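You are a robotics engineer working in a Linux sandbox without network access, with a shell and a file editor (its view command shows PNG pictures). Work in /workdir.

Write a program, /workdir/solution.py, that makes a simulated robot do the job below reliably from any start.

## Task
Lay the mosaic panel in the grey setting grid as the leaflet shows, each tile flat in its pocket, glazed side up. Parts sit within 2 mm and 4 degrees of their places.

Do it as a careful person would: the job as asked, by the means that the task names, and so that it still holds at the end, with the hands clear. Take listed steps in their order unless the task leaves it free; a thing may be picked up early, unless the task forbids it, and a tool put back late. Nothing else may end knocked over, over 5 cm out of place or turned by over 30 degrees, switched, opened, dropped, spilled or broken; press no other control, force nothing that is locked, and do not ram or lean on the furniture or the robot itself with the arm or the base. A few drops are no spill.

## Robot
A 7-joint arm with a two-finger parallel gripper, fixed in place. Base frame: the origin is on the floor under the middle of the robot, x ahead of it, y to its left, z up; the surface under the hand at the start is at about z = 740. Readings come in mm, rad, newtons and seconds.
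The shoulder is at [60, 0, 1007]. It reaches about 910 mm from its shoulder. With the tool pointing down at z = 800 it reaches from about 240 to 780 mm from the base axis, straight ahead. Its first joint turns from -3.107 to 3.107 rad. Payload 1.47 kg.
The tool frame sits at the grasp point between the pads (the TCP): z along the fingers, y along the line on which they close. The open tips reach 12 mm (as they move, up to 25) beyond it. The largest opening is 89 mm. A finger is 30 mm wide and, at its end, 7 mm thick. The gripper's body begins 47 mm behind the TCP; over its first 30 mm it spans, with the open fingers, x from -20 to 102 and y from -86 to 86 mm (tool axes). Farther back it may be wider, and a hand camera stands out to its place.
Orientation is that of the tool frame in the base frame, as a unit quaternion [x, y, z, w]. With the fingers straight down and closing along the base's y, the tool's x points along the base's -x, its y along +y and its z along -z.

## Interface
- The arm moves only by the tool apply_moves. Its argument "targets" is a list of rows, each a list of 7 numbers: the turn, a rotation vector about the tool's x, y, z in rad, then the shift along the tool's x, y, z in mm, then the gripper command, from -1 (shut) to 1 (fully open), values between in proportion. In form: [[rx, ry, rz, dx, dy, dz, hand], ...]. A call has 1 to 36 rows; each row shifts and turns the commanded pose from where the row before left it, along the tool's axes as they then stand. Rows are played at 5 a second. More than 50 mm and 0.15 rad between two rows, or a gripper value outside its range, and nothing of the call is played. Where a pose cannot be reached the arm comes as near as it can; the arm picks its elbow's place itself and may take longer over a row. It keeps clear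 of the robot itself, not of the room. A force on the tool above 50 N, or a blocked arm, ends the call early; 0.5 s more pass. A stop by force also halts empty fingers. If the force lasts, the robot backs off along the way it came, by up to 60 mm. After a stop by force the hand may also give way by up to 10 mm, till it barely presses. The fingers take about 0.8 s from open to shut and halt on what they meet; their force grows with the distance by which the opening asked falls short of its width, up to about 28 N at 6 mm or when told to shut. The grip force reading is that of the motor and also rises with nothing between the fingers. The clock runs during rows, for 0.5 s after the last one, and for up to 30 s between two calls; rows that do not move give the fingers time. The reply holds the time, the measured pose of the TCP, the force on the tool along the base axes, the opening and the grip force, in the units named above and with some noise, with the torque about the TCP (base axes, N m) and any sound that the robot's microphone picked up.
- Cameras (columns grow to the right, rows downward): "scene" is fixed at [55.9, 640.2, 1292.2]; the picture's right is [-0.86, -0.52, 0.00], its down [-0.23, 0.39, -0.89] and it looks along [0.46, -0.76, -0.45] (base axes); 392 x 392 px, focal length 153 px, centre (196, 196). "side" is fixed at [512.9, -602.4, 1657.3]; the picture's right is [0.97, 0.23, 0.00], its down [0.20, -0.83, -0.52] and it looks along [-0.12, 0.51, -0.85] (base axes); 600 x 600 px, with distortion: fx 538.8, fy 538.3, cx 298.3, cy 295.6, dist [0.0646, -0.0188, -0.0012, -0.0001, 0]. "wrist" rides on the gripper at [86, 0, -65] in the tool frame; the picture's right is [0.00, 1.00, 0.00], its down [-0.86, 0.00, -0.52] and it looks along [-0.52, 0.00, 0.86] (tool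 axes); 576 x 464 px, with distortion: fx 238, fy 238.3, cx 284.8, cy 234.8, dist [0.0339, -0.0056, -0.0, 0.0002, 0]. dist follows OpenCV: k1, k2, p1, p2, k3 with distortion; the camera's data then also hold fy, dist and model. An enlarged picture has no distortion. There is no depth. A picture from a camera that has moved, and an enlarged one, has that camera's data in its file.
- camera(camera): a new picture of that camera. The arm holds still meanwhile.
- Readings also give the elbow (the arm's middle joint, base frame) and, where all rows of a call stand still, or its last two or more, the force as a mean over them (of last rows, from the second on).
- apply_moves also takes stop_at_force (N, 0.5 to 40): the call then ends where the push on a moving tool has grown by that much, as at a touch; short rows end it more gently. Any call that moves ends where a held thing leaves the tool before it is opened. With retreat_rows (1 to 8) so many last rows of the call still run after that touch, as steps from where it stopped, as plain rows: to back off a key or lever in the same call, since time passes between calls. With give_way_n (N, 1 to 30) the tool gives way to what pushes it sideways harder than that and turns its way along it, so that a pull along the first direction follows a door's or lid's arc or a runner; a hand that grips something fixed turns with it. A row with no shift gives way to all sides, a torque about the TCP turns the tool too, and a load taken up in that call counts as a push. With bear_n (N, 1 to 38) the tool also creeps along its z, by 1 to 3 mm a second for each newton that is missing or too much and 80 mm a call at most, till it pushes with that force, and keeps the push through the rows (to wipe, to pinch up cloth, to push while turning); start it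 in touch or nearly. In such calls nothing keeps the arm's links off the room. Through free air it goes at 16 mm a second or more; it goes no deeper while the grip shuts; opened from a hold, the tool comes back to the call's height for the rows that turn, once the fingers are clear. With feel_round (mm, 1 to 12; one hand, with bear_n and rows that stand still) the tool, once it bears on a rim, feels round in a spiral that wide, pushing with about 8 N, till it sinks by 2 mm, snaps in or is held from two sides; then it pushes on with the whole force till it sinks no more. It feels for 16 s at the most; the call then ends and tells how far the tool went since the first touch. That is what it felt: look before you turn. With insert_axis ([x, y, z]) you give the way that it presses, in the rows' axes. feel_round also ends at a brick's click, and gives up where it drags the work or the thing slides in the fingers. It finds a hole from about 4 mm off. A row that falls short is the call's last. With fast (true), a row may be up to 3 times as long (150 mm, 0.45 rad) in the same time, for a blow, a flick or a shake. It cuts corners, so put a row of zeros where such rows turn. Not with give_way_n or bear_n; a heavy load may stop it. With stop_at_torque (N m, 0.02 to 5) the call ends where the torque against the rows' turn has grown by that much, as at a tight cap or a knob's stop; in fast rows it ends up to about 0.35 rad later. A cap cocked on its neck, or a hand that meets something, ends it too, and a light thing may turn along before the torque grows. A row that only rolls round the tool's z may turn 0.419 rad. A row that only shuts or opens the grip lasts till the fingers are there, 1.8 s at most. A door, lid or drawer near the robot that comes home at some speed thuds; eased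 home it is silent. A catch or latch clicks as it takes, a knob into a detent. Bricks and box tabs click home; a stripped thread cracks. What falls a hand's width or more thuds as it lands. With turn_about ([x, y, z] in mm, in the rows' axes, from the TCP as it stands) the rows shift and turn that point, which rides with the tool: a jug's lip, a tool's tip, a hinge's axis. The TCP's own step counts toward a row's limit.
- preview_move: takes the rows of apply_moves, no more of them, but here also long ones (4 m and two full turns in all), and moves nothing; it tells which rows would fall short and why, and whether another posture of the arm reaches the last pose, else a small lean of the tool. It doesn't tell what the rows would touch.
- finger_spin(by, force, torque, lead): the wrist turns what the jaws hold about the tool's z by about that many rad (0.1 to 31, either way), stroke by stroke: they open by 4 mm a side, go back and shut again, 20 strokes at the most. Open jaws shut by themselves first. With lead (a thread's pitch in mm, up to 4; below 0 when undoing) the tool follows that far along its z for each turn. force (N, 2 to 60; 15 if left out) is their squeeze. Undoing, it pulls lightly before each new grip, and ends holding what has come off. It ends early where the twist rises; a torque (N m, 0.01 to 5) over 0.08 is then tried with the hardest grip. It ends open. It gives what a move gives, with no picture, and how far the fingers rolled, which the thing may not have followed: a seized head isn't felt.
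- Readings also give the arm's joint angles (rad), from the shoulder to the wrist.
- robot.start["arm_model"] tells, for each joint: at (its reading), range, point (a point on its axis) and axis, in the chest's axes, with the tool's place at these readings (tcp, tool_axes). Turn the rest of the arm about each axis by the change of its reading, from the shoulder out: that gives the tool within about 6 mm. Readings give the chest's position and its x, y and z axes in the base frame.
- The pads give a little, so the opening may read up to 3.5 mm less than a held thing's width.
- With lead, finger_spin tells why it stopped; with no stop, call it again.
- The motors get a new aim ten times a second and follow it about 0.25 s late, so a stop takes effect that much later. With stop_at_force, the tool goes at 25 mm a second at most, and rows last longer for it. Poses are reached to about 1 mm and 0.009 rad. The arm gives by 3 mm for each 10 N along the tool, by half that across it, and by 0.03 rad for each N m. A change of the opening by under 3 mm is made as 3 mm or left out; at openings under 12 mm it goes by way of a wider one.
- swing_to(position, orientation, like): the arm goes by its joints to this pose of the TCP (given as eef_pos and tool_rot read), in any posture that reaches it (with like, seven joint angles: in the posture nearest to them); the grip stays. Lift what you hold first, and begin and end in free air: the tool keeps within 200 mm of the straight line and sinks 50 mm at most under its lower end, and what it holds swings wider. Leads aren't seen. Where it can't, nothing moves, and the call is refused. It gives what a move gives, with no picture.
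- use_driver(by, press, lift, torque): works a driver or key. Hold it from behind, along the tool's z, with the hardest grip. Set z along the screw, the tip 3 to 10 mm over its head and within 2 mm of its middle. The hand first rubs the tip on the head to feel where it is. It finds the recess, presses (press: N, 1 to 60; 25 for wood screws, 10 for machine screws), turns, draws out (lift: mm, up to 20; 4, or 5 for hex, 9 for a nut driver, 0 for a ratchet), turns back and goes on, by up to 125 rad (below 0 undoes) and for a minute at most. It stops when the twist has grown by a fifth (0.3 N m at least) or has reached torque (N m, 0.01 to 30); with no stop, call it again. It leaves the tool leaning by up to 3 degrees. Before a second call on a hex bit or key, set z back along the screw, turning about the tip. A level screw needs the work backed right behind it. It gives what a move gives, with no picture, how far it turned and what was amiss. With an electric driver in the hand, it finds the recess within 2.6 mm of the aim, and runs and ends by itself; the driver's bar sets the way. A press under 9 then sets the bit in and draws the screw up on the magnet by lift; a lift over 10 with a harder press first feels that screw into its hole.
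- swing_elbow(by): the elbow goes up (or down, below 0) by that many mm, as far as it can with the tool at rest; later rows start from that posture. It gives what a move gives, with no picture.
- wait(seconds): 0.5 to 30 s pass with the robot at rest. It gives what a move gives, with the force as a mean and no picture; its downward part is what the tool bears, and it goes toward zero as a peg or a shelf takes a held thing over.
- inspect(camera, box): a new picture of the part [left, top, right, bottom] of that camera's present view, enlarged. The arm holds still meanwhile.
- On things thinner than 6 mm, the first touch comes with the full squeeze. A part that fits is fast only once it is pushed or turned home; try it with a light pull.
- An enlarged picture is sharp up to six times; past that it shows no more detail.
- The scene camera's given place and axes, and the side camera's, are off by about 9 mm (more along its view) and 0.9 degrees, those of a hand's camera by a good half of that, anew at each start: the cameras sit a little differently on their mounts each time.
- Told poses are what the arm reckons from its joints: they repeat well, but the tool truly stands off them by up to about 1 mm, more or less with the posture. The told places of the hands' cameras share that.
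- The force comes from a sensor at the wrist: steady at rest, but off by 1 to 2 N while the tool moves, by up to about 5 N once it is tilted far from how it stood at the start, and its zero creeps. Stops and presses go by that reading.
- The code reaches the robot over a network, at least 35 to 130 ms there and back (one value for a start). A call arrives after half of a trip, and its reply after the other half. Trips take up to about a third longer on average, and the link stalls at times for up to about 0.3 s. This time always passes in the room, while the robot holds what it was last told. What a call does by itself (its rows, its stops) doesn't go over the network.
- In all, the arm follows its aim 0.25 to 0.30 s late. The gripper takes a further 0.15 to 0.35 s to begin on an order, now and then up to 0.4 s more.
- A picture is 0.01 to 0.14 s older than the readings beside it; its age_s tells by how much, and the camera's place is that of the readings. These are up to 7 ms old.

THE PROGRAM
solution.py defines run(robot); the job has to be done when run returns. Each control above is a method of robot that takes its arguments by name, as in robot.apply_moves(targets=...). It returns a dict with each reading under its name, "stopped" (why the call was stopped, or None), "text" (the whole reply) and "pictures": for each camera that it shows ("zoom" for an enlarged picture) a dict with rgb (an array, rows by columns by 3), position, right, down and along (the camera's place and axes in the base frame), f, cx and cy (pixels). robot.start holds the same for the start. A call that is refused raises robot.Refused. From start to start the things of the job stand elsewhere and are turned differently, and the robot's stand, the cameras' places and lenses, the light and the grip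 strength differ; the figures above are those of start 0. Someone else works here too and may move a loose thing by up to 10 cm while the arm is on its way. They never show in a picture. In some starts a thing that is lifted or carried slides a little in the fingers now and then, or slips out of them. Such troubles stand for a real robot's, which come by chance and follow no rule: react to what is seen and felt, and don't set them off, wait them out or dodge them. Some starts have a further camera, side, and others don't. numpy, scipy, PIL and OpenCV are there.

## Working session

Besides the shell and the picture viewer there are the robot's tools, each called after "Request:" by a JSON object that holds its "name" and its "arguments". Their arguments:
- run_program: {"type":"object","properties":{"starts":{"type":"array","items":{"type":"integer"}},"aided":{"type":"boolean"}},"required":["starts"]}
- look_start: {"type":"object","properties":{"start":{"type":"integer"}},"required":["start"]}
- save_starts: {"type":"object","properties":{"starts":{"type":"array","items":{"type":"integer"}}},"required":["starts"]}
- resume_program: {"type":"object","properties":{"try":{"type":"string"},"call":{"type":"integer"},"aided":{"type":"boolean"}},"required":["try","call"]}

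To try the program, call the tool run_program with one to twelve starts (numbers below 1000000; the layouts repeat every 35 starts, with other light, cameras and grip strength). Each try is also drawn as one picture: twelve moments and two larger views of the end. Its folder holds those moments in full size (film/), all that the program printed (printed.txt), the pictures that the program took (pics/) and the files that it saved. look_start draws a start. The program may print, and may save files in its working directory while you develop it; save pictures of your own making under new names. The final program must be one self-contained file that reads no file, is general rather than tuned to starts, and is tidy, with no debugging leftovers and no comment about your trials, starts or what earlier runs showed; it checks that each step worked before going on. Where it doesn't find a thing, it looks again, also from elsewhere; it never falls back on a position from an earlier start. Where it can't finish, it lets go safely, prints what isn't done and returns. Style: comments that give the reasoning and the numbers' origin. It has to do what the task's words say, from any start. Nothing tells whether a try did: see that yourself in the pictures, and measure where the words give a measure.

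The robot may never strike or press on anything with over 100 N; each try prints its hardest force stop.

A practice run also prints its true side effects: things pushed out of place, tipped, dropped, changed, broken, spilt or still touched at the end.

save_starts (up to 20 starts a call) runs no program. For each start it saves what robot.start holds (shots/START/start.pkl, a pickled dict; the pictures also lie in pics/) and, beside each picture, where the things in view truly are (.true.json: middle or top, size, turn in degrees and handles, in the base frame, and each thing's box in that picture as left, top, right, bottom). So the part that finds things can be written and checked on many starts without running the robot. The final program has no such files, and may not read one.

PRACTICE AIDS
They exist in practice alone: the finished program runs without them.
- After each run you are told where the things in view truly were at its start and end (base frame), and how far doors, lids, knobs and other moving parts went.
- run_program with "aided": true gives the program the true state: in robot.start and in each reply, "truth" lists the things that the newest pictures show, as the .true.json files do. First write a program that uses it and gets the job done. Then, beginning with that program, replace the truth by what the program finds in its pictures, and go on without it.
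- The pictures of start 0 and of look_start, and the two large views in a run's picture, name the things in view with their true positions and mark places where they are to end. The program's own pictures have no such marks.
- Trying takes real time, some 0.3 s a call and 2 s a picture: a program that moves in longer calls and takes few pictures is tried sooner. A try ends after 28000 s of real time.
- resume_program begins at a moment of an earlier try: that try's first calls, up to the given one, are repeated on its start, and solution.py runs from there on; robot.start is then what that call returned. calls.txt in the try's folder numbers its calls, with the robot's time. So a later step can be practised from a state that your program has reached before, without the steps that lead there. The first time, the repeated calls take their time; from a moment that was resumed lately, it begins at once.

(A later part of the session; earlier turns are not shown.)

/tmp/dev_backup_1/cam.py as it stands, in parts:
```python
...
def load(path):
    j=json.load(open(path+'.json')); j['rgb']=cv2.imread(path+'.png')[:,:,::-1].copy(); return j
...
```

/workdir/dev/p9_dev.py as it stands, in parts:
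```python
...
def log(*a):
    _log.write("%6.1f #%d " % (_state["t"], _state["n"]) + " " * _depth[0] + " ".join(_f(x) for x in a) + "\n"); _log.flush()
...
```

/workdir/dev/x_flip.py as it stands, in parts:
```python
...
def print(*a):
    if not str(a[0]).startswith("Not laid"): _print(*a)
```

View /workdir/runs/020_start102/film.png

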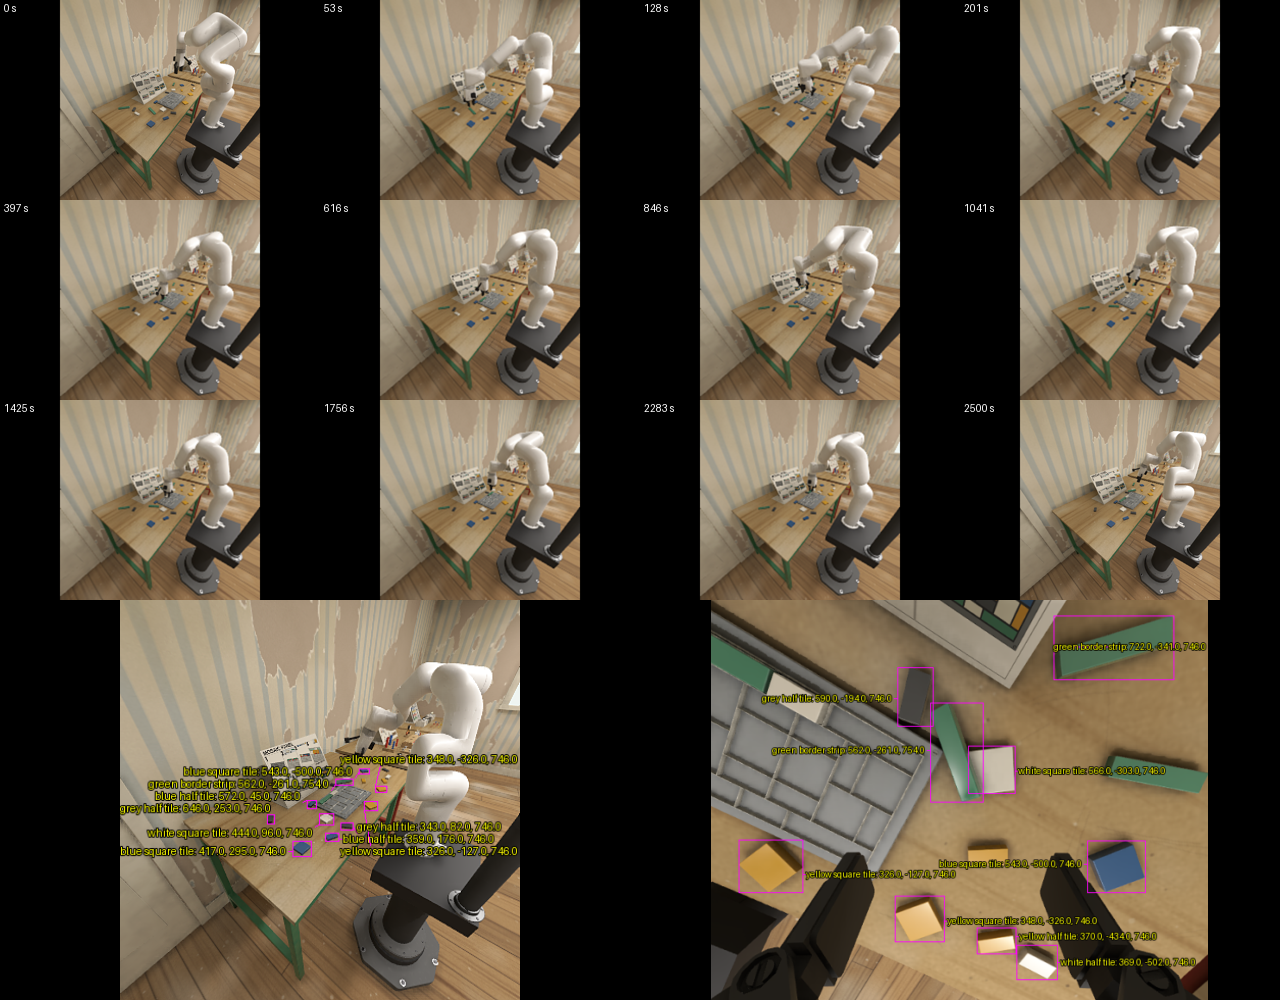

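```bash
cd /workdir; python3 - <<'EOF'
import glob,re
for d in sorted(glob.glob('runs/020_*')+glob.glob('runs/016_*')+glob.glob('runs/015_*')):
    L=open(d+'/log.txt').read().splitlines()
    cal=None; vals=[]; inseat=False
    for l in L:
        if '> seat' in l: inseat=True; cur=[]
        m=re.search(r'< touch .* = (\S+)',l)
        if m:
            if cal is None and not inseat: cal=m.group(1)
            elif inseat: cur.append(m.group(1))
        if '< seat' in l: inseat=False; vals.append('/'.join(c[:-1] if c!='None' else 'N' for c in cur))
    print(d[5:], 'cal',cal,'|',' '.join(vals[:26]))
EOF
sed -n '/calibrate (/,/> survey/p' runs/020_start102/log.txt | cut -c1-260; grep -m1 -A6 "> seat" runs/020_start102/log.txt | cut -c1-260
```

```text
015_start62 cal -0.20 | 
016_start49 cal -0.10 | -0.2 -0.2 -0.2 -0.3 -0.1 2.2/-0.1
016_start51 cal 0.50 | 0.0 0.0 2.5/0.0 0.0 0.0 -0.3 -0.2 0.0 0.1 -0.2 2.2/-0.2 -0.4 -0.2 -0.1 -0.1 0.0 0.0 -0.3 -0.1 -0.1
016_start56 cal -0.10 | -0.1 0.1 0.1 -0.1 -0.1 -0.1 -0.1 0.1 -0.3 0.1 0.0 -0.1 3.6/3.4/0.1 -0.1 0.0 -0.1 0.0 2.8/0.0 -0.1 0.0 0.0 0.0 0.0
016_start57 cal 0.40 | 2.9/2.6/-0.1 -0.2 -0.1 -0.1 3.6/0.0 0.0
016_start59 cal 0.20 | -0.1 -0.2 2.6/2.6/0.0 0.0 -0.1 -0.2 0.0 -0.1 2.3/2.4/0.0 0.0 -0.1 4.3/0.0 -0.3 0.0 3.3/3.2/0.0 -0.1 2.9/-0.2 -0.2 -0.4 -0.2 0.0
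016_start60 cal 0.00 | -0.2 -0.2 -0.1 0.0 2.5/2.3/-0.3 -0.1 0.0 -0.1 -0.2 -0.1 -0.1 -0.3 -0.4 -0.3 -0.2 -0.1 2.6/-0.3 -0.1 -0.2 -0.1 0.0 0.0
016_start61 cal -0.20 | -0.2 0.0 -0.2 -0.1 -0.2 -0.1 -0.4 -0.3 -0.3 -0.1 3.2/-0.4 0.0 3.3/3.5/0.1 0.0 0.1 2.5/0.1 -0.1 2.9/-0.1 -0.1 -0.3
016_start63 cal 0.00 | 0.0 -0.1 -0.3 -0.1 4.7/2.6/-0.4 2.8/0.1 -0.2 -0.1 0.0 -0.1 2.4/2.5/0.0 -0.1 0.1 0.0 -0.1 -0.1 3.2/3.4/0.0 2.5/2.6/-0.1 -0.2 2.8/2.8/-0.1 0.2 -0.1
016_start64 cal 0.10 | -0.4 -0.2 2.5/2.4/-0.1 -0.1 3.4/0.0 3.4/3.3/-0.3 -0.3 -0.1 -0.2 -0.5 -0.2 2.2/0.0 -0.3 -0.2 -0.2 -0.2 -0.1 -0.2 2.7/-0.2 -0.1 -0.2 0.0 -0.1 -0.1
016_start65 cal -0.60 | 2.7/2.7/-0.2 -0.2 2.5/2.5/-0.4 0.0 -0.1 -0.2 -0.1 2.8/-0.2 2.3/2.4/-0.3 2.2/2.6/-0.3 0.0 2.4/2.5/-0.1 3.7/0.1 0.0 4.7/3.6/-0.1 -0.2 -0.1 4.5/2.7/-0.1 0.0 0.1 -0.2 -0.2 0.1 0.1
016_start71 cal -0.20 | 0.0 0.1 0.0 0.1 3.4/-0.1 0.2 3.3/3.3/0.1 N N N N
016_start74 cal 1.90 | -0.1 0.2 -0.1 -0.5 2.8/-0.2 -0.2 3.2/2.9/-0.6 -0.4 -0.4 -0.4 -0.3 -0.6 -0.4 -0.2 1.4/-1.4 -0.9 -0.4 -0.2 2.3/2.2/-0.6 -0.5 -0.3
020_start101 cal 0.10 | 0.1 -0.1 -0.2 -0.1 -0.1 -0.1 0.0 -0.1 -0.2 -0.2 -0.3 -0.1 -0.2 -0.1 0.1 -0.2 0.2 -0.1 -0.2 -0.1
020_start102 cal 0.30 | -1.3 -1.2 -1.1 -1.3 -1.3 -1.3 -1.3 -1.3 -1.2 -1.4 -1.2 -1.3 -1.3 -1.4 -1.3 -1.2 -1.4 -1.1 -1.4 -1.4 -1.5 -1.4 -1.4 -1.4 -1.1 -1.4
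020_start103 cal 0.10 | -0.2 -0.1 -0.1 -0.1 -0.2 -0.2 0.0 -0.1 -0.2 -0.1 -0.2 0.2 0.0 -0.1 -0.3 -0.1 -0.2 0.0 0.0 0.0 -0.1 -0.2
020_start104 cal 0.00 | -0.5 -0.4 -0.2 -0.1 -0.4 0.0 -0.2 -0.3 -0.5 -0.2 -0.2 0.0 -0.2 -0.2 -0.2 -0.3 -0.2 -0.3 -0.2 -0.2 -0.1 -0.4
020_start73 cal 0.20 | 0.0 0.0 -0.2 -0.2 0.1 -0.3 0.0 0.0 -0.1 -0.2 -0.1 -0.3 -0.2 -0.2 -0.1 -0.1 -0.1 0.0 -0.2 -0.2 -0.4
020_start77 cal -0.20 | 0.0 -0.1 -0.1 0.0 0.1 0.0 0.1 0.1 0.0 0.1 0.1 0.0 -0.3 0.0 0.1 0.0 0.1 0.1 -0.1 0.1 -0.1 0.2 -0.1 0.2
020_start80 cal 0.10 | 0.0 0.0 -0.2 -0.1 0.0 -0.3 -0.3 -0.2 -0.1 -0.2 -0.1 -0.3 -0.2 -0.3 -0.1 -0.1 -0.3 0.0 -0.2 -0.2 -0.5
020_start81 cal 0.10 | 0.0 0.1 0.2 0.0 0.3 0.2 0.0 0.2 0.2 0.1 -0.1 0.1 0.0 0.0 -0.1 0.0 0.2 0.0 0.0 -0.2
020_start84 cal -1.10 | -0.7 -0.7 -0.4 0.0 -0.4 -0.7 -0.7 -0.7 -0.6 -0.5 -0.5 -0.6 3.1/3.0/-0.5 -0.4 -0.3 -0.5 -0.6 -0.4 -0.2 -0.3
020_start90 cal -0.10 | 0.1 0.1 0.3 0.0 0.3 0.3 0.2 0.4 0.3 0.1 0.2 0.3 0.3 0.2 0.2 0.4 0.2 0.2 0.1 0.3
020_start92 cal 0.00 | -0.2 -0.4 0.0 -0.4 -0.2 -0.2 -0.4 0.0 0.0 -0.1 -0.3 -0.2 3.4/3.3/0.0 0.0 0.1 -0.2 -0.4 -0.2 -0.1 -0.2 -0.3 -0.1 -0.3 0.0 -0.2 -0.2
020_start97 cal 0.10 | -0.1 -0.3 -0.2 -0.1 -0.1 -0.3 3.3/3.3/-0.2 -0.1 0.0 -0.1 -0.3 -0.4 -0.2 0.0 -0.3 -0.2 -0.4 -0.3 -0.2 -0.3 -0.1 -0.1 0.1
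  20.4 #21 calibrate ([1.17 -0.59 3.44 2.28 -9.09 3.82], B(465.25 -98.90 752.00 y-1.5767))
  30.9 #23 . at P(465.2 -72.8 829.9 y-0.002 l-0.002) err [-0.21 0.10 -0.10] w 0.00 F [-0.50 -0.20 -0.20] elb 1298 q7 -0.19  
  32.2 #24  . at P(465.2 -72.8 791.7 y-0.004 l-0.004) err [-0.21 0.10 0.30] w 0.00 F [-0.10 -0.10 -0.10] elb 1290 q7 -0.23  
  35.7 #25  . at P(465.8 -73.1 776.7 y-0.004 l0.004) err [0.39 -0.20 7.30] w 0.00 F [-0.30 0.30 0.50] elb 1286 q7 -0.27 NOT-ARRIVED STOP stopped in row 15: the force on the tool changed by as much as was asked; the commanded pose now lies on the row's line, as
  35.7 #25 < touch P(465.4 -72.9 776.4 y-0.006 l0.000) = 0.30
  36.7 #26 . at P(465.4 -72.8 829.6 y-0.004 l0.004) err [-0.40 0.30 -0.40] w 0.00 F [-0.30 -0.20 0.10] elb 1298 q7 -0.18  
  36.7 #26 board Board(645 -64 y-1.551)
  36.7 #26 > survey
  87.5 #71  > seat the green 101 x 23 tile at column 1, row 1
  88.8 #72    . at P(530.7 -21.4 803.3 y-1.579 l0.003) err [-0.02 -0.12 -0.10] w 0.00 F [-0.20 -0.10 -0.20] elb 1269 q7 1.27  
  92.4 #73    . at P(531.0 -21.6 787.1 y-1.579 l0.001) err [0.28 -0.32 5.70] w 0.00 F [-0.30 0.00 0.10] elb 1262 q7 1.24 NOT-ARRIVED STOP stopped in row 15: the force on the tool changed by as much as was asked; the commanded pose now lies on the row's line, a
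  92.4 #73   < touch P(530.7 -21.3 788.4 y-1.577 l0.000) = -1.30
  93.2 #74   . at P(530.7 -20.8 806.2 y-1.578 l0.001) err [-0.30 0.80 0.20] w 0.00 F [-0.80 -0.20 0.20] elb 1269 q7 1.27  
  94.0 #75   . at P(530.7 -21.2 830.1 y-1.578 l0.004) err [0.00 -0.40 0.10] w 0.00 F [-0.30 0.10 -0.20] elb 1277 q7 1.31  
  94.0 #75  < seat = True
```

```bash
cd /workdir; grep "< touch\|> lay" runs/020_start102/log.txt | sed 's/  */ /g' | cut -c1-110 | awk 'NR<=12 || /lay/ || !/-1\.[1-5]0$/' | head -50; grep "refit" runs/020_start102/log.txt | head -5; echo; grep "< touch" runs/016_start74/log.txt | sed 's/  */ /g' | cut -c1-110
```

```text
 35.7 #25 < touch P(465.4 -72.9 776.4 y-0.006 l0.000) = 0.30
 47.6 #37 > lay the green 101 x 23 tile at column 1, row 1
 92.4 #73 < touch P(530.7 -21.3 788.4 y-1.577 l0.000) = -1.30
 112.7 #86 < touch P(530.7 -21.3 788.4 y1.565 l0.000) = -1.20
 134.7 #100 < touch P(530.7 -21.3 788.4 y-1.577 l0.000) = -1.10
 196.7 #149 < touch P(530.7 -21.3 788.4 y1.565 l0.000) = -1.30
 212.9 #162 < touch P(530.7 -21.3 788.4 y1.565 l0.000) = -1.30
 234.4 #176 < touch P(530.7 -21.3 788.4 y-1.577 l0.000) = -1.30
 295.8 #224 < touch P(530.7 -21.3 788.4 y1.565 l0.000) = -1.30
 312.5 #237 < touch P(530.7 -21.3 788.4 y1.565 l0.000) = -1.30
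 334.9 #251 < touch P(530.7 -21.3 788.4 y-1.577 l0.000) = -1.20
 397.4 #300 < touch P(530.7 -21.3 788.4 y1.565 l0.000) = -1.40
 681.5 #508 > lay the white 49 x 23 tile at column 5, row 1
1445.9 #1072 > lay the green 101 x 23 tile at column 7, row 1
1612.0 #1189 < touch P(529.8 -177.3 788.4 y1.565 l0.000) = -1.60
1635.5 #1204 < touch P(529.8 -177.3 788.4 y-1.577 l0.000) = -1.60
1826.4 #1345 < touch P(529.8 -177.3 788.4 y1.565 l0.000) = 1.20
1853.9 #1360 < touch P(529.8 -177.3 788.4 y-1.577 l0.000) = 1.30
2030.1 #1481 < touch P(529.8 -177.3 788.4 y-1.577 l0.000) = -1.60
2213.4 #1617 < touch P(529.8 -177.3 788.4 y1.565 l0.000) = -1.60
2296.2 #1678 > lay the green 101 x 23 tile at column 1, row 1
2348.8 #1718 < touch P(753.2 304.0 779.3 y0.413 l0.250) = 0.61
2377.6 #1739 < touch P(530.7 -21.3 788.4 y1.565 l0.000) = -0.10
2379.2 #1741 > lay the white 49 x 23 tile at column 5, row 1
2442.6 #1789 < touch P(530.3 -99.3 788.4 y1.565 l0.000) = 0.00
2444.2 #1791 > lay the green 101 x 23 tile at column 7, row 1
  82.6 #67   refit 8 [-0.68 -0.25 -0.19] yaw -1.3
 185.5 #142   refit 17 [-0.78 0.21 -0.47] yaw -1.9
 285.8 #218   refit 13 [-0.53 0.76 -0.42] yaw -1.5
 386.2 #293   refit 11 [-0.29 0.94 -0.31] yaw -0.1
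 488.7 #369   refit 17 [-0.57 0.38 -0.52] yaw -1.7

 38.3 #27 < touch P(417.3 311.8 776.4 y0.790 l0.000) = 1.90
 98.1 #76 < touch P(426.1 394.6 788.4 y-0.781 l0.000) = -0.10
 122.8 #96 < touch P(481.5 339.7 788.4 y-0.781 l0.000) = 0.20
 159.9 #127 < touch P(536.9 284.8 788.4 y-0.781 l0.000) = -0.10
 233.1 #186 < touch P(370.9 394.3 788.4 y0.790 l0.000) = -0.50
 254.3 #205 < touch P(398.6 366.9 788.4 y0.790 l0.000) = 2.80
 277.4 #220 < touch P(398.6 366.9 788.4 y0.790 l0.000) = -0.20
 303.2 #244 < touch P(444.7 339.5 788.4 y-0.781 l0.000) = -0.20
 325.9 #262 < touch P(481.6 302.9 788.4 y2.361 l0.000) = 3.20
 353.9 #277 < touch P(481.6 302.9 788.4 y2.361 l0.000) = 2.90
 368.7 #286 < touch P(481.6 302.9 788.4 y2.361 l0.000) = -0.60
 392.4 #305 < touch P(500.2 266.2 788.4 y0.790 l0.000) = -0.40
 415.0 #324 < touch P(527.9 238.8 788.4 y0.790 l0.000) = -0.40
 437.3 #342 < touch P(417.3 311.8 788.4 y0.790 l0.000) = -0.40
 448.6 #351 < touch P(795.0 141.7 779.4 y0.190 l0.250) = 0.70
 475.1 #370 < touch P(454.2 275.2 788.4 y-0.781 l0.000) = -0.30
 502.7 #390 < touch P(343.5 348.3 788.4 y0.790 l0.000) = -0.60
 527.9 #410 < touch P(371.2 320.8 788.4 y0.790 l0.000) = -0.40
 550.7 #429 < touch P(389.8 284.1 788.4 y-0.781 l0.000) = -0.20
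 562.5 #438 < touch P(792.0 0.0 779.3 y0.000 l0.250) = 0.58
 587.4 #457 < touch P(426.7 247.5 788.4 y2.361 l0.000) = 1.40
 614.1 #472 < touch P(426.7 247.5 788.4 y2.361 l0.000) = -1.40
 628.4 #486 < touch P(426.7 247.5 788.4 y2.361 l0.000) = -0.90
 644.8 #496 < touch P(826.8 348.1 779.5 y1.032 l0.850) = 0.83
 677.6 #516 < touch P(472.8 220.2 788.4 y0.790 l0.000) = -0.40
 711.1 #544 < touch P(500.5 192.7 788.4 y0.790 l0.000) = -0.20
 733.8 #563 < touch P(334.6 302.2 788.4 y-0.781 l0.000) = 2.30
 762.4 #578 < touch P(334.6 302.2 788.4 y2.361 l0.000) = 2.20
 779.9 #587 < touch P(334.6 302.2 788.4 y2.361 l0.000) = -0.60
 794.0 #597 < touch P(740.9 291.5 779.4 y0.207 l0.250) = 0.84
 820.6 #617 < touch P(390.0 247.4 788.4 y2.361 l0.000) = -0.50
 833.1 #626 < touch P(477.9 111.4 779.3 y0.261 l0.250) = -0.46
 860.0 #651 < touch P(445.4 192.5 788.4 y-0.781 l0.000) = -0.30
```

```bash
cd /workdir; python3 - <<'EOF'
import pickle,glob,numpy as np
for f in sorted(glob.glob('shots/*/start.pkl'))[:3]:
    d=pickle.load(open(f,'rb')); print(f,[k for k in d]); break
EOF
head -40 runs/020_start102/calls.txt | cut -c1-200; tail -30 runs/020_start102/log.txt | cut -c1-200
```

```text
shots/0/start.pkl ['stopped', 'text', 't', 'eef_pos', 'tool_rot', 'ft_force', 'moment', 'width', 'finger_force', 'joint angles', 'elbow', 'chest position', 'chest axes', 'pictures', 'arm_model']
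1 1.2 s apply_moves
2 4.5 s swing_to
3 4.6 s camera
4 4.9 s preview_move
5 6.1 s apply_moves
6 6.2 s camera
7 7.3 s preview_move
8 9.1 s apply_moves
9 9.2 s inspect
10 9.2 s preview_move
11 12.4 s apply_moves
12 12.5 s inspect
13 12.5 s preview_move
14 13.5 s apply_moves
15 13.6 s inspect
16 13.6 s preview_move
17 19.2 s apply_moves
18 19.3 s inspect
19 19.3 s preview_move
20 20.4 s apply_moves
21 20.5 s inspect
22 27.7 s preview_move
23 30.9 s apply_moves
24 32.2 s apply_moves
25 35.7 s apply_moves
26 36.7 s apply_moves
27 37.7 s preview_move
28 40.1 s apply_moves
29 40.1 s camera
30 41.6 s swing_elbow
31 41.6 s preview_move
32 43.8 s apply_moves
33 43.8 s camera
34 45.6 s swing_elbow
35 45.7 s preview_move
36 47.6 s apply_moves
37 47.7 s camera
38 49.4 s swing_elbow
39 49.5 s preview_move
40 53.2 s apply_moves
2466.8 #1811   picture V243
2466.8 #1811   tiles V243 13 (T(yellow 49x49 349.5 -324.5 745.9 y0.911 t0.000), T(yellow 49x23 370.6 -433.1 746.0 y2.289 t0.000), T(yellow 49x23 475.4 -355.2 746.0 y2.143 t0.000))
2468.9 #1812   . at P(355.0 -358.7 1060.6 y-0.004 l0.700) err [0.64 0.02 0.35] w 88.90 F [-0.20 -0.50 -1.20] elb 1295 q7 -1.31  
2470.8 #1814   . at P(552.6 -479.5 1061.2 y-0.005 l0.601) err [-0.40 -0.08 1.20] w 88.90 F [-0.30 -1.00 0.00] elb 1241 q7 -1.25  
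2470.8 #1815   picture V244
2470.8 #1815   tiles V244 10 (T(green 101x23 653.0 -458.5 746.0 y1.898 t0.000), T(blue 49x49 543.5 -497.9 746.0 y2.553 t0.000))
2474.1 #1817   . at P(403.1 -428.0 1059.2 y-1.400 l0.403) err [-0.20 0.54 -0.80] w 88.90 F [-0.50 -0.60 0.70] elb 1301 q7 0.75  
2474.1 #1818   picture V245
2474.1 #1818   tiles V245 9 (T(grey 49x23 425.8 -599.9 746.0 y2.808 t0.000), T(white 49x23 371.2 -500.5 746.0 y1.560 t0.000), T(yellow 49x23 372.7 -432.5 746.0 y2.290 t0.000))
2477.1 #1820   . at P(406.3 -98.4 1060.5 y-1.409 l0.400) err [1.04 0.14 0.50] w 88.90 F [-0.70 -0.80 0.40] elb 1286 q7 1.61  
2477.1 #1821   picture V246
2477.1 #1821   tiles V246 10 (T(yellow 49x49 327.6 -124.4 746.0 y2.709 t0.000))
2482.9 #1823   . at P(406.3 -98.6 1060.5 y1.388 l0.401) err [1.04 -0.06 0.50] w 88.90 F [0.90 0.10 -0.40] elb 1134 q7 -1.00  
2482.9 #1824   picture V247
2482.9 #1824   tiles V247 11 (T(yellow 49x49 325.0 -124.4 746.0 y2.706 t0.000))
2485.6 #1825   . at P(406.7 -98.1 1060.5 y1.399 l0.400) err [0.92 0.47 0.25] w 88.90 F [0.90 0.10 -0.70] elb 1299 q7 -1.87  
2488.8 #1827   . at P(409.0 230.3 1061.4 y1.396 l0.402) err [1.79 -1.15 1.40] w 88.90 F [0.50 0.10 -0.60] elb 1296 q7 -1.20  
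2488.8 #1828   picture V248
2488.8 #1828   tiles V248 6 (T(blue 49x49 417.3 296.1 746.0 y1.539 t0.000), T(blue 49x23 358.5 177.3 746.0 y1.103 t0.000))
2492.8 #1830   . at P(557.8 279.9 1059.3 y-0.006 l0.595) err [0.30 -0.66 -0.70] w 88.90 F [0.10 -0.50 -0.80] elb 1301 q7 0.86  
2492.8 #1831   picture V249
2492.8 #1831   tiles V249 4 (T(grey 49x23 646.2 255.4 746.0 y2.333 t0.000))
2492.8 #1831  < survey = None
2492.8 #1831  SURVEYED 18 lacking {('white', (49.0, 49.0)): 1} (T(white 49x23 570.7 -309.5 746.0 y0.633 t0.000), T(green 101x23 654.1 -459.2 746.0 y1.902 t0.000), T(grey 49x23 425.8 -599.9 746.0 y2.80
2492.8 #1831  > slide T(green 101x23 565.7 -260.5 746.0 y0.907 t0.000)
2497.3 #1833   . at P(508.6 -231.0 899.6 y-0.479 l0.295) err [-1.06 0.67 -0.40] w 88.90 F [-0.20 -0.50 0.20] elb 1298 q7 0.01  
2497.3 #1834   picture V250
2497.3 #1834   tiles V250 5 (T(yellow 49x23 474.5 -354.1 746.0 y2.145 t0.000), T(grey 49x23 590.7 -192.9 746.0 y0.215 t0.000))
2500.2 #1836   . at P(511.2 -291.4 899.9 y0.524 l0.300) err [0.07 0.66 -0.10] w 88.90 F [0.30 -0.20 -0.40] elb 1281 q7 -1.39  
2500.2 #1838 END real 3566 s
```

```bash
cd /workdir; grep -B2 "< touch" runs/020_start102/log.txt | grep -v "^--" | sed 's/  */ /g; s/the force on the tool changed by as much as was asked; the commanded pose now lies on the row.s line,//' | cut -c1-230 | awk 'NR<=9 || NR>=130' | tail -42; echo; grep -B2 "< touch" runs/016_start74/log.txt | grep -v "^--" | sed 's/  */ /g; s/the force on the tool changed by as much as was asked; the commanded pose now lies on the row.s line,//' | cut -c1-230 | awk '$1>580 && $1<630'
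```

```text
1889.9 #1383 . at P(529.0 -177.4 804.3 y1.562 l-0.003) err [-0.79 -0.12 0.90] w 0.00 F [0.00 -0.40 -0.30] elb 1236 q7 -2.37 
1893.7 #1384 . at P(529.4 -177.4 786.9 y1.562 l-0.003) err [-0.39 -0.12 5.50] w 0.00 F [-0.30 -0.40 0.30] elb 1229 q7 -2.40 NOT-ARRIVED STOP stopped in row 16:  as far along as the tool got
1893.7 #1384 < touch P(529.8 -177.3 788.4 y1.565 l0.000) = -1.50
1913.7 #1398 . at P(528.8 -177.8 802.6 y-1.576 l0.000) err [-0.99 -0.52 -0.80] w 0.00 F [-0.40 -0.40 -0.50] elb 1248 q7 0.86 
1917.6 #1399 . at P(529.7 -176.8 786.9 y-1.576 l0.000) err [-0.09 0.48 5.50] w 0.00 F [-0.30 -0.30 0.30] elb 1238 q7 0.81 NOT-ARRIVED STOP stopped in row 17:  as far along as the tool got
1917.6 #1399 < touch P(529.8 -177.3 788.4 y-1.577 l0.000) = -1.50
1981.4 #1450 . at P(530.5 -177.0 803.9 y1.565 l0.000) err [0.71 0.28 0.50] w 0.00 F [-0.20 -0.40 -0.30] elb 1201 q7 -2.53 
1985.3 #1451 . at P(530.2 -178.0 787.1 y1.565 l0.007) err [0.41 -0.72 5.70] w 0.00 F [-0.10 -0.30 -0.10] elb 1194 q7 -2.55 NOT-ARRIVED STOP stopped in row 17:  as far along as the tool got
1985.3 #1451 < touch P(529.8 -177.3 788.4 y1.565 l0.000) = -1.30
2001.6 #1465 . at P(529.1 -177.9 802.6 y1.564 l-0.003) err [-0.69 -0.62 -0.80] w 0.00 F [-0.10 -0.30 -0.30] elb 1244 q7 -2.32 
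2005.6 #1466 . at P(529.9 -177.3 786.9 y1.564 l0.000) err [0.11 -0.02 5.50] w 0.00 F [-0.10 0.10 0.50] elb 1237 q7 -2.34 NOT-ARRIVED STOP stopped in row 17:  as far along as the tool got
2005.6 #1466 < touch P(529.8 -177.3 788.4 y1.565 l0.000) = -1.50
2025.9 #1480 . at P(529.7 -177.1 803.0 y-1.576 l-0.001) err [-0.09 0.18 -0.40] w 0.00 F [-0.10 0.00 0.00] elb 1250 q7 0.87 
2030.1 #1481 . at P(530.2 -177.2 786.8 y-1.576 l-0.001) err [0.41 0.08 5.40] w 0.00 F [-0.40 -0.10 0.30] elb 1239 q7 0.81 NOT-ARRIVED STOP stopped in row 18:  as far along as the tool got
2030.1 #1481 < touch P(529.8 -177.3 788.4 y-1.577 l0.000) = -1.60
2096.8 #1534 . at P(529.8 -177.3 802.7 y1.568 l-0.000) err [0.01 -0.02 -0.70] w 0.00 F [-0.10 -0.40 -0.30] elb 1200 q7 -2.53 
2100.8 #1535 . at P(530.0 -178.0 786.9 y1.568 l-0.006) err [0.21 -0.72 5.50] w 0.00 F [-0.10 -0.60 0.10] elb 1194 q7 -2.55 NOT-ARRIVED STOP stopped in row 17:  as far along as the tool got
2100.8 #1535 < touch P(529.8 -177.3 788.4 y1.565 l0.000) = -1.50
2116.6 #1549 . at P(529.2 -178.2 803.4 y1.562 l0.004) err [-0.59 -0.92 0.00] w 0.00 F [0.00 -0.50 -0.40] elb 1235 q7 -2.38 
2120.3 #1550 . at P(529.7 -177.8 787.0 y1.562 l0.003) err [-0.09 -0.52 5.60] w 0.00 F [-0.40 0.00 0.30] elb 1228 q7 -2.41 NOT-ARRIVED STOP stopped in row 16:  as far along as the tool got
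2120.3 #1550 < touch P(529.8 -177.3 788.4 y1.565 l0.000) = -1.40
2141.6 #1564 . at P(529.3 -177.8 802.8 y-1.579 l0.001) err [-0.49 -0.52 -0.60] w 0.00 F [0.10 -0.50 -0.30] elb 1249 q7 0.86 
2145.6 #1565 . at P(529.6 -177.4 787.0 y-1.578 l0.001) err [-0.19 -0.12 5.60] w 0.00 F [0.00 -0.10 0.40] elb 1239 q7 0.81 NOT-ARRIVED STOP stopped in row 17:  as far along as the tool got
2145.6 #1565 < touch P(529.8 -177.3 788.4 y-1.577 l0.000) = -1.40
2209.6 #1616 . at P(530.1 -178.0 803.1 y1.568 l0.001) err [0.31 -0.72 -0.30] w 0.00 F [-0.30 -0.30 0.00] elb 1201 q7 -2.54 
2213.4 #1617 . at P(529.6 -177.5 786.8 y1.568 l0.001) err [-0.19 -0.22 5.40] w 0.00 F [-0.20 -0.40 0.50] elb 1194 q7 -2.55 NOT-ARRIVED STOP stopped in row 16:  as far along as the tool got
2213.4 #1617 < touch P(529.8 -177.3 788.4 y1.565 l0.000) = -1.60
2228.9 #1631 . at P(529.5 -177.3 803.2 y1.562 l0.000) err [-0.29 -0.02 -0.20] w 0.00 F [-0.10 -0.50 0.30] elb 1244 q7 -2.32 
2232.7 #1632 . at P(529.6 -177.4 787.0 y1.562 l0.000) err [-0.19 -0.12 5.60] w 0.00 F [-0.20 -0.20 1.00] elb 1237 q7 -2.35 NOT-ARRIVED STOP stopped in row 16:  as far along as the tool got
2232.7 #1632 < touch P(529.8 -177.3 788.4 y1.565 l0.000) = -1.40
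2253.0 #1646 . at P(530.1 -177.7 803.3 y-1.574 l0.003) err [0.31 -0.42 -0.10] w 0.00 F [-0.10 -0.50 0.20] elb 1248 q7 0.86 
2256.8 #1647 . at P(529.7 -177.3 786.9 y-1.574 l0.003) err [-0.09 -0.02 5.50] w 0.00 F [-0.40 -0.90 1.20] elb 1241 q7 0.83 NOT-ARRIVED STOP stopped in row 16:  as far along as the tool got
2256.8 #1647 < touch P(529.8 -177.3 788.4 y-1.577 l0.000) = -1.50
2345.0 #1717 . at P(754.0 303.5 794.7 y0.412 l0.248) err [0.77 -0.46 0.41] w 0.00 F [0.40 -0.60 0.00] elb 1078 q7 0.29 
2348.8 #1718 . at P(753.3 303.2 779.9 y0.412 l0.248) err [0.07 -0.76 7.61] w 0.00 F [0.20 -0.50 0.10] elb 1073 q7 0.29 NOT-ARRIVED STOP stopped in row 17:  as far along as the tool got
2348.8 #1718 < touch P(753.2 304.0 779.3 y0.413 l0.250) = 0.61
2374.2 #1738 . at P(530.8 -21.1 803.3 y1.559 l-0.004) err [0.08 0.18 -0.10] w 0.00 F [0.00 -0.60 0.20] elb 1275 q7 -1.46 
2377.6 #1739 . at P(531.3 -20.9 788.3 y1.562 l-0.001) err [0.58 0.38 6.90] w 0.00 F [-0.20 -0.50 0.60] elb 1269 q7 -1.45 NOT-ARRIVED STOP stopped in row 15:  as far along as the tool got
2377.6 #1739 < touch P(530.7 -21.3 788.4 y1.565 l0.000) = -0.10
2439.0 #1788 . at P(530.7 -99.1 803.3 y1.568 l-0.001) err [0.45 0.18 -0.10] w 0.00 F [0.10 -0.50 -0.30] elb 1266 q7 -1.52 
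2442.6 #1789 . at P(530.7 -99.0 788.4 y1.568 l-0.001) err [0.45 0.28 7.00] w 0.00 F [-0.10 -0.40 0.50] elb 1261 q7 -1.50 NOT-ARRIVED STOP stopped in row 15:  as far along as the tool got
2442.6 #1789 < touch P(530.3 -99.3 788.4 y1.565 l0.000) = 0.00

 584.2 #456 . at P(426.5 247.7 803.1 y2.356 l-0.003) err [-0.24 0.18 -0.30] w 0.00 F [0.00 -0.40 1.00] elb 1279 q7 -1.50 
 587.4 #457 . at P(426.9 247.9 789.8 y2.358 l-0.006) err [0.16 0.38 8.40] w 0.00 F [0.00 -0.50 0.50] elb 1274 q7 -1.47 NOT-ARRIVED STOP stopped in row 13:  as far along as the tool got
 587.4 #457 < touch P(426.7 247.5 788.4 y2.361 l0.000) = 1.40
 610.0 #471 . at P(427.0 247.2 803.0 y2.368 l-0.004) err [0.26 -0.32 -0.40] w 0.00 F [0.40 -1.00 0.90] elb 1275 q7 -1.46 
 614.1 #472 . at P(426.7 247.5 787.0 y2.365 l-0.002) err [-0.04 -0.02 5.60] w 0.00 F [-0.30 -0.80 0.90] elb 1269 q7 -1.41 NOT-ARRIVED STOP stopped in row 18:  as far along as the tool got
 614.1 #472 < touch P(426.7 247.5 788.4 y2.361 l0.000) = -1.40
 624.7 #485 . at P(426.5 247.7 803.2 y2.364 l-0.001) err [-0.24 0.18 -0.20] w 0.00 F [0.00 -0.70 0.60] elb 1283 q7 -1.60 
 628.4 #486 . at P(426.8 247.3 787.5 y2.364 l-0.002) err [0.06 -0.22 6.10] w 0.00 F [-0.20 -0.70 1.50] elb 1278 q7 -1.56 NOT-ARRIVED STOP stopped in row 16:  as far along as the tool got
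 628.4 #486 < touch P(426.7 247.5 788.4 y2.361 l0.000) = -0.90
```

```bash
cd /workdir; grep -v "\. at\|picture\|fit \|refit\|tiles V\|CANNOT" runs/020_start102/log.txt | sed 's/  */ /g' | cut -c1-130 | awk '($1>660 && $1<830) || ($1>2255 && $1<2450)'; echo; grep -v "\. at\|picture\|fit \|refit\|tiles V\|CANNOT" runs/016_start74/log.txt | sed 's/  */ /g' | cut -c1-130 | awk '($1>550 && $1<680)'
```

```text
 665.1 #495 > put_aside T(green 101x23 -0.6 -0.0 26.0 y0.000 t0.000)
 676.3 #501 < put_aside = None
 681.5 #508 < recover = True
 681.5 #508 < lay = None
 681.5 #508 > lay the white 49 x 23 tile at column 5, row 1
 681.5 #508 > pick T(white 49x23 591.0 281.6 746.0 y0.019 t0.000) G(P(591.0 281.6 768.4 y0.019 l0.000) 49/23 open 35)
 690.4 #515 < pick = T(white 49x23 -0.9 -0.0 22.2 y0.000 t0.000)
 690.4 #515 > place the white 49 x 23 tile at column 5, row 1 T(white 49x23 -0.9 -0.0 22.2 y0.000 t0.000)
 702.1 #525 < place = True
 702.1 #525 > seat the white 49 x 23 tile at column 5, row 1
 707.2 #527 < touch P(530.3 -99.3 788.4 y-1.577 l0.000) = -1.40
 708.8 #529 < seat = True
 708.8 #529 > recover the white 49 x 23 tile at column 5, row 1 [530.00 -98.30 829.80]
 717.8 #537 STRAY (V76, V77) T(white 49x23 529.9 -98.9 757.7 y1.571 t0.012)
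 724.4 #539 > seat the white 49 x 23 tile at column 5, row 1 7.63
 729.8 #541 < touch P(530.3 -99.3 788.4 y1.565 l0.000) = -1.40
 731.4 #543 < seat = True
 742.4 #552 STRAY (V78, V79) T(white 49x23 529.9 -100.2 757.4 y1.568 t0.016)
 748.6 #554 > seat the white 49 x 23 tile at column 5, row 1 7.95
 753.8 #556 < touch P(530.3 -99.3 788.4 y-1.577 l0.000) = -1.50
 755.3 #558 < seat = True
 761.7 #566 STRAY (V80, V81) T(white 49x23 530.5 -99.9 756.8 y1.572 t0.061)
 775.8 #573 > put_aside T(white 49x23 -0.4 -0.0 26.4 y0.000 t0.000)
 787.3 #580 < put_aside = None
 794.5 #589 < recover = True
 794.5 #589 > pick T(white 49x23 478.1 -294.9 746.0 y2.872 t0.000) G(P(478.1 -294.9 768.3 y6.014 l0.000) 49/23 open 35)
 804.0 #597 < pick = T(white 49x23 0.4 -0.0 22.9 y0.000 t0.000)
 804.0 #597 > place the white 49 x 23 tile at column 5, row 1 T(white 49x23 0.4 -0.0 22.9 y0.000 t0.000)
 814.9 #606 < place = True
 814.9 #606 > seat the white 49 x 23 tile at column 5, row 1
 820.0 #608 < touch P(530.3 -99.3 788.4 y1.565 l0.000) = -1.40
 821.6 #610 < seat = True
 821.6 #610 > recover the white 49 x 23 tile at column 5, row 1 [530.40 -99.80 829.50]
 825.6 #617 STRAY (V86, V87) T(white 49x23 530.3 -99.4 756.3 y1.562 t0.015)
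2256.8 #1647 < touch P(529.8 -177.3 788.4 y-1.577 l0.000) = -1.50
2258.4 #1649 < seat = True
2264.6 #1657 STRAY (V211, V212) T(green 101x23 530.1 -177.6 757.2 y1.566 t0.091)
2277.1 #1664 > put_aside T(green 101x23 -0.0 -0.0 26.1 y0.000 t0.000)
2284.6 #1668 TRAVEL-FAILED P(598.7 -354.7 818.0 y-2.582 l0.000)
2285.3 #1669 < put_aside = None
2296.2 #1678 < recover = True
2296.2 #1678 < lay = None
2296.2 #1678 > lay the green 101 x 23 tile at column 1, row 1
2296.2 #1678 > survey
2337.8 #1711 < survey = None
2337.8 #1711 SURVEYED 20 lacking {('white', (49.0, 49.0)): 1} (T(white 49x23 570.6 -310.0 746.0 y0.640 t0.000), T(green 101x23 654
2337.8 #1711 > slide T(green 101x23 748.3 301.8 746.0 y0.890 t0.000)
2339.8 #1714 < plan_slide T(green 101x23 745.4 300.6 745.9 y0.898 t0.000) = (P(753.2 304.0 779.3 y0.413 l0.250), P(689.2 304.0 779
2348.8 #1718 < touch P(753.2 304.0 779.3 y0.413 l0.250) = 0.61
2353.4 #1720 < slide = True
2353.4 #1720 > pick T(green 101x23 683.9 302.0 745.9 y0.898 t0.000) G(P(683.9 302.0 768.3 y0.898 l0.000) 101/23 open 35)
2362.0 #1728 < pick = T(green 101x23 0.3 -0.0 21.6 y0.000 t0.000)
2362.0 #1728 > place the green 101 x 23 tile at column 1, row 1 T(green 101x23 0.3 -0.0 21.6 y0.000 t0.000)
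2372.8 #1737 < place = True
2372.8 #1737 > seat the green 101 x 23 tile at column 1, row 1
2377.6 #1739 < touch P(530.7 -21.3 788.4 y1.565 l0.000) = -0.10
2379.2 #1741 < seat = True
2379.2 #1741 < lay = None
2379.2 #1741 > lay the white 49 x 23 tile at column 5, row 1
2379.2 #1741 > survey
2418.1 #1772 < survey = None
2418.1 #1772 SURVEYED 19 lacking {('white', (49.0, 49.0)): 1} (T(white 49x23 571.6 -310.8 746.0 y0.638 t0.000), T(green 101x23 654
2418.1 #1772 > pick T(white 49x23 480.1 -293.8 746.0 y2.862 t0.000) G(P(480.1 -293.8 768.4 y6.004 l0.000) 49/23 open 35)
2427.8 #1779 < pick = T(white 49x23 0.1 -0.0 22.3 y0.000 t0.000)
2427.8 #1779 > place the white 49 x 23 tile at column 5, row 1 T(white 49x23 0.1 -0.0 22.3 y0.000 t0.000)
2437.7 #1787 < place = True
2437.7 #1787 > seat the white 49 x 23 tile at column 5, row 1
2442.6 #1789 < touch P(530.3 -99.3 788.4 y1.565 l0.000) = 0.00
2444.2 #1791 < seat = True
2444.2 #1791 < lay = None
2444.2 #1791 > lay the green 101 x 23 tile at column 7, row 1
2444.2 #1791 > slide T(green 101x23 565.5 -259.9 746.0 y0.910 t0.000)

 550.7 #429 < touch P(389.8 284.1 788.4 y-0.781 l0.000) = -0.20
 552.3 #431 < seat = True
 552.3 #431 < lay = None
 552.3 #431 > lay the grey 49 x 23 tile at column 6, row 5
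 552.3 #431 > slide T(grey 49x23 784.8 -4.6 746.0 y0.856 t0.000)
 555.1 #434 < plan_slide T(grey 49x23 783.5 0.0 746.0 y0.862 t0.000) = (P(792.0 0.0 779.3 y0.000 l0.250), P(761.0 8.3 779.3 y0.000
 562.5 #438 < touch P(792.0 0.0 779.3 y0.000 l0.250) = 0.58
 565.9 #440 < slide = True
 565.9 #440 > pick T(grey 49x23 754.9 7.8 746.0 y0.862 t0.000) G(P(754.9 7.8 768.3 y0.862 l0.000) 49/23 open 35)
 573.4 #447 < pick = T(grey 49x23 0.0 -0.0 22.7 y0.000 t0.000)
 573.4 #447 VEER [-1.30 -3.25 0.05]
 573.4 #447 > place the grey 49 x 23 tile at column 6, row 5 T(grey 49x23 0.0 -0.0 22.7 y0.000 t0.000)
 582.9 #455 < place = True
 582.9 #455 > seat the grey 49 x 23 tile at column 6, row 5
 587.4 #457 < touch P(426.7 247.5 788.4 y2.361 l0.000) = 1.40
 588.2 #458 > nudge T(grey 49x23 426.7 247.5 758.0 y-0.781 t0.000) 1 8.00
 606.9 #470 < nudge = None
 614.1 #472 < touch P(426.7 247.5 788.4 y2.361 l0.000) = -1.40
 615.8 #474 < seat = False
 615.8 #474 > recover the grey 49 x 23 tile at column 6, row 5
 619.4 #481 STRAY (V59, V60) T(grey 49x23 427.0 247.7 758.6 y2.368 t0.099)
 623.6 #484 > seat the grey 49 x 23 tile at column 6, row 5 7.99
 628.4 #486 < touch P(426.7 247.5 788.4 y2.361 l0.000) = -0.90
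 630.0 #488 < seat = True
 630.0 #488 < recover = None
 630.0 #488 < lay = None
 630.0 #488 > lay the white 49 x 49 tile at column 8, row 4
 630.0 #488 > slide T(white 49x49 830.5 351.5 746.0 y0.057 t0.000)
 634.2 #491 < plan_slide T(white 49x49 831.2 355.4 746.1 y0.057 t0.001) = (P(826.8 348.1 779.5 y1.032 l0.850), P(726.8 174.9 779.5
 644.8 #496 < touch P(826.8 348.1 779.5 y1.032 l0.850) = 0.83
 654.5 #499 < slide = True
 654.5 #499 > pick T(white 49x49 730.7 181.9 746.1 y0.057 t0.001) G(P(730.7 181.9 766.2 y0.057 l0.000) 49/49 open 61)
 663.2 #506 < pick = T(white 49x49 0.2 -0.0 19.4 y0.000 t0.000)
 663.2 #506 VEER [1.29 -1.98 0.00]
 663.2 #506 > place the white 49 x 49 tile at column 8, row 4 T(white 49x49 0.2 -0.0 19.4 y0.000 t0.000)
 672.6 #514 < place = True
 672.6 #514 > seat the white 49 x 49 tile at column 8, row 4
 677.6 #516 < touch P(472.8 220.2 788.4 y0.790 l0.000) = -0.40
 679.4 #518 < seat = True
 679.4 #518 < lay = None
 679.4 #518 > lay the yellow 49 x 23 tile at column 10, row 4
 679.4 #518 > survey
```

```bash
cd /workdir; grep "refit" runs/020_start102/log.txt | sed 's/  */ /g' | cut -c1-90; grep -A1 "picture V1[0-5]$" runs/020_start102/log.txt | grep -v "^--" | cut -c1-200; awk '$1>=56 && $1<=68' runs/020_start102/log.txt | sed 's/  */ /g' | cut -c1-300;  awk '$1>=2277 && $1<=2288' runs/020_start102/log.txt | sed 's/  */ /g' | cut -c1-300
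```

```text
 82.6 #67 refit 8 [-0.68 -0.25 -0.19] yaw -1.3
 185.5 #142 refit 17 [-0.78 0.21 -0.47] yaw -1.9
 285.8 #218 refit 13 [-0.53 0.76 -0.42] yaw -1.5
 386.2 #293 refit 11 [-0.29 0.94 -0.31] yaw -0.1
 488.7 #369 refit 17 [-0.57 0.38 -0.52] yaw -1.7
 592.7 #445 refit 15 [-0.70 0.32 -0.54] yaw -1.7
 696.0 #520 refit 21 [-0.99 -0.02 -0.64] yaw 0.1
 810.1 #602 refit 19 [-0.39 0.36 -0.51] yaw -1.3
 917.3 #681 refit 18 [-0.47 -0.03 -0.64] yaw -1.4
1026.5 #760 refit 18 [-0.94 0.21 -0.61] yaw 2.3
1133.5 #841 refit 18 [-0.37 0.47 -0.57] yaw -1.2
1242.9 #921 refit 17 [-0.50 0.40 -0.66] yaw -1.6
1353.9 #1005 refit 17 [-0.29 0.52 -0.69] yaw -1.5
1461.7 #1084 refit 16 [-0.10 -0.21 -0.53] yaw 0.0
1578.2 #1167 refit 15 [-0.42 -0.68 -0.34] yaw -0.0
1693.5 #1250 refit 14 [-0.14 -0.38 -0.57] yaw 0.2
1813.4 #1335 refit 13 [0.16 0.31 -0.59] yaw 0.0
1818.1 #1340 refit 14 [0.10 0.22 -0.57] yaw -0.3
1976.4 #1446 refit 14 [0.16 0.33 -0.51] yaw -0.4
2089.3 #1528 refit 13 [0.12 0.54 -0.54] yaw -0.4
2203.3 #1611 refit 14 [-0.04 0.33 -0.56] yaw -0.3
2366.4 #1732 refit 18 [-0.44 0.48 0.30] yaw -0.6
2432.9 #1783 refit 13 [0.57 0.58 -0.06] yaw -0.1
  47.6 #37  picture V10
  47.6 #37  tiles V10 13 (T(yellow 49x49 349.9 -323.5 746.0 y2.485 t0.000), T(yellow 49x23 370.9 -432.2 746.0 y2.287 t0.000), T(yellow 49x23 475.8 -354.1 746.0 y2.143 t0.000))
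  53.2 #41   picture V11
  53.2 #41   tiles V11 3 (T(green 101x23 511.2 176.2 745.8 y2.825 t0.000))
  64.2 #51   picture V12
  64.2 #51   tiles V12 7 (T(green 101x23 511.6 177.7 746.0 y2.699 t0.000), T(white 49x49 443.8 96.6 746.0 y2.992 t0.000))
  67.0 #55   picture V13
  67.0 #55   tiles V13 5 (T(green 101x23 510.9 176.5 745.9 y2.699 t0.000), T(white 49x49 443.6 95.8 746.1 y2.994 t0.000), T(blue 49x23 359.0 176.5 746.0 y1.101 t0.000), T(grey 49x23 342.4 82.5 746.0 y
  71.5 #58   picture V14
  71.5 #58   tiles V14 3 (T(green 101x23 512.1 176.5 745.7 y2.698 t0.000))
  82.6 #67   picture V15
  82.6 #67   fit (V15) T(green 101x23 531.5 -21.0 767.9 y-1.573 t0.004) share 1.00 d [0.13 -0.12 -0.25] r [0.00 -0.21 -0.34]
 56.0 #43 . at P(511.0 175.8 768.2 y-0.323 l0.003) err [-0.25 -0.38 0.01] w 34.80 F [-0.10 -0.30 0.20] elb 1249 q7 1.04 
 57.4 #44 . at P(510.9 175.8 768.1 y-0.321 l0.003) err [-0.22 -0.19 -0.09] w 23.10 F [-0.20 0.00 0.20] elb 1249 q7 1.04 
 58.6 #45 . at P(511.1 176.0 806.4 y-0.321 l0.004) err [0.20 0.20 0.40] w 19.60 F [0.00 0.00 -0.10] elb 1264 q7 0.97 
 58.6 #45 < pick = T(green 101x23 0.1 -0.0 22.3 y0.000 t0.000)
 58.6 #45 > place the green 101 x 23 tile at column 1, row 1 T(green 101x23 0.1 -0.0 22.3 y0.000 t0.000)
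 59.2 #47 . at P(512.1 171.7 806.1 y-0.348 l0.004) err [-18.62 192.84 0.10] w 0.00 F [-0.10 0.10 -0.20] elb 1265 q7 0.99 NOT-ARRIVED STOP stopped in row 1: the held thing left the tool; the commanded pose is now the measured one
 59.2 #47 TRAVEL-FAILED P(530.7 -21.1 806.0 y-1.577 l0.000)
 59.2 #47 < place = False
 59.2 #47 > recover the green 101 x 23 tile at column 1, row 1 [512.10 171.70 806.10]
 60.0 #48 . at P(511.0 171.6 829.9 y-0.348 l0.004) err [-1.10 -0.10 -0.10] w 0.00 F [-0.50 -0.10 -0.10] elb 1273 q7 0.94 
 64.2 #50 . at P(530.7 111.2 899.8 y1.868 l0.300) err [0.45 -0.17 -0.20] w 88.90 F [0.30 0.80 0.00] elb 1258 q7 -1.53 
 64.2 #51 picture V12
 64.2 #51 tiles V12 7 (T(green 101x23 511.6 177.7 746.0 y2.699 t0.000), T(white 49x49 443.8 96.6 746.0 y2.992 t0.000))
 65.8 #52 . at P(530.8 111.3 899.9 y1.864 l0.300) err [0.33 0.02 0.00] w 88.90 F [0.30 0.20 -0.40] elb 1282 q7 -1.77 
 67.0 #54 . at P(446.4 80.2 899.7 y1.862 l0.298) err [0.29 0.78 -0.30] w 88.90 F [0.20 0.80 -0.10] elb 1301 q7 -2.14 
 67.0 #55 picture V13
 67.0 #55 tiles V13 5 (T(green 101x23 510.9 176.5 745.9 y2.699 t0.000), T(white 49x49 443.6 95.8 746.1 y2.994 t0.000), T(blue 49x23 359.0 176.5 746.0 y1.101 t0.000), T(grey 49x23 342.4 82.5 746.0 y0.495 t0.000))
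 67.0 #55 < recover = True
 67.0 #55 > pick T(green 101x23 510.9 176.5 745.9 y2.699 t0.000) G(P(510.9 176.5 768.2 y5.840 l0.000) 101/23 open 35)
2277.1 #1664 . at P(529.1 -177.6 818.2 y-1.579 l-0.003) err [-0.70 0.00 0.20] w 23.10 F [-0.50 -0.20 -0.20] elb 1251 q7 0.85 
2277.1 #1664 > put_aside T(green 101x23 -0.0 -0.0 26.1 y0.000 t0.000)
2277.9 #1665 . at P(529.2 -177.5 818.0 y-1.579 l-0.003) err [0.10 0.10 -0.20] w 23.10 F [-0.30 -0.40 -0.40] elb 1251 q7 0.85 
2282.7 #1666 . at P(529.2 -177.5 817.8 y-1.579 l-0.006) err [0.05 0.05 -0.30] w 23.10 F [-0.20 -0.50 -0.50] elb 1257 q7 0.91 
2284.6 #1668 . at P(581.1 -307.2 817.6 y-2.312 l0.001) err [-17.62 47.50 -0.40] w 0.00 F [0.40 -0.40 -0.30] elb 1172 q7 1.34 NOT-ARRIVED STOP stopped in row 6: the held thing left the tool; the commanded pose is now the measured one
2284.6 #1668 TRAVEL-FAILED P(598.7 -354.7 818.0 y-2.582 l0.000)
2285.3 #1669 . at P(580.7 -307.2 829.6 y-2.312 l-0.001) err [-0.40 0.00 -0.40] w 0.00 F [0.10 -0.20 0.00] elb 1176 q7 1.35 
2285.3 #1669 < put_aside = None
2286.1 #1670 . at P(580.7 -307.4 829.8 y-2.312 l-0.001) err [0.00 -0.20 -0.20] w 0.00 F [0.10 -0.20 0.10] elb 1176 q7 1.35 
2287.1 #1671 . at P(581.3 -307.6 830.2 y-2.312 l-0.001) err [0.60 -0.30 0.30] w 0.00 F [-0.10 -0.50 0.30] elb 1182 q7 1.37 
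```

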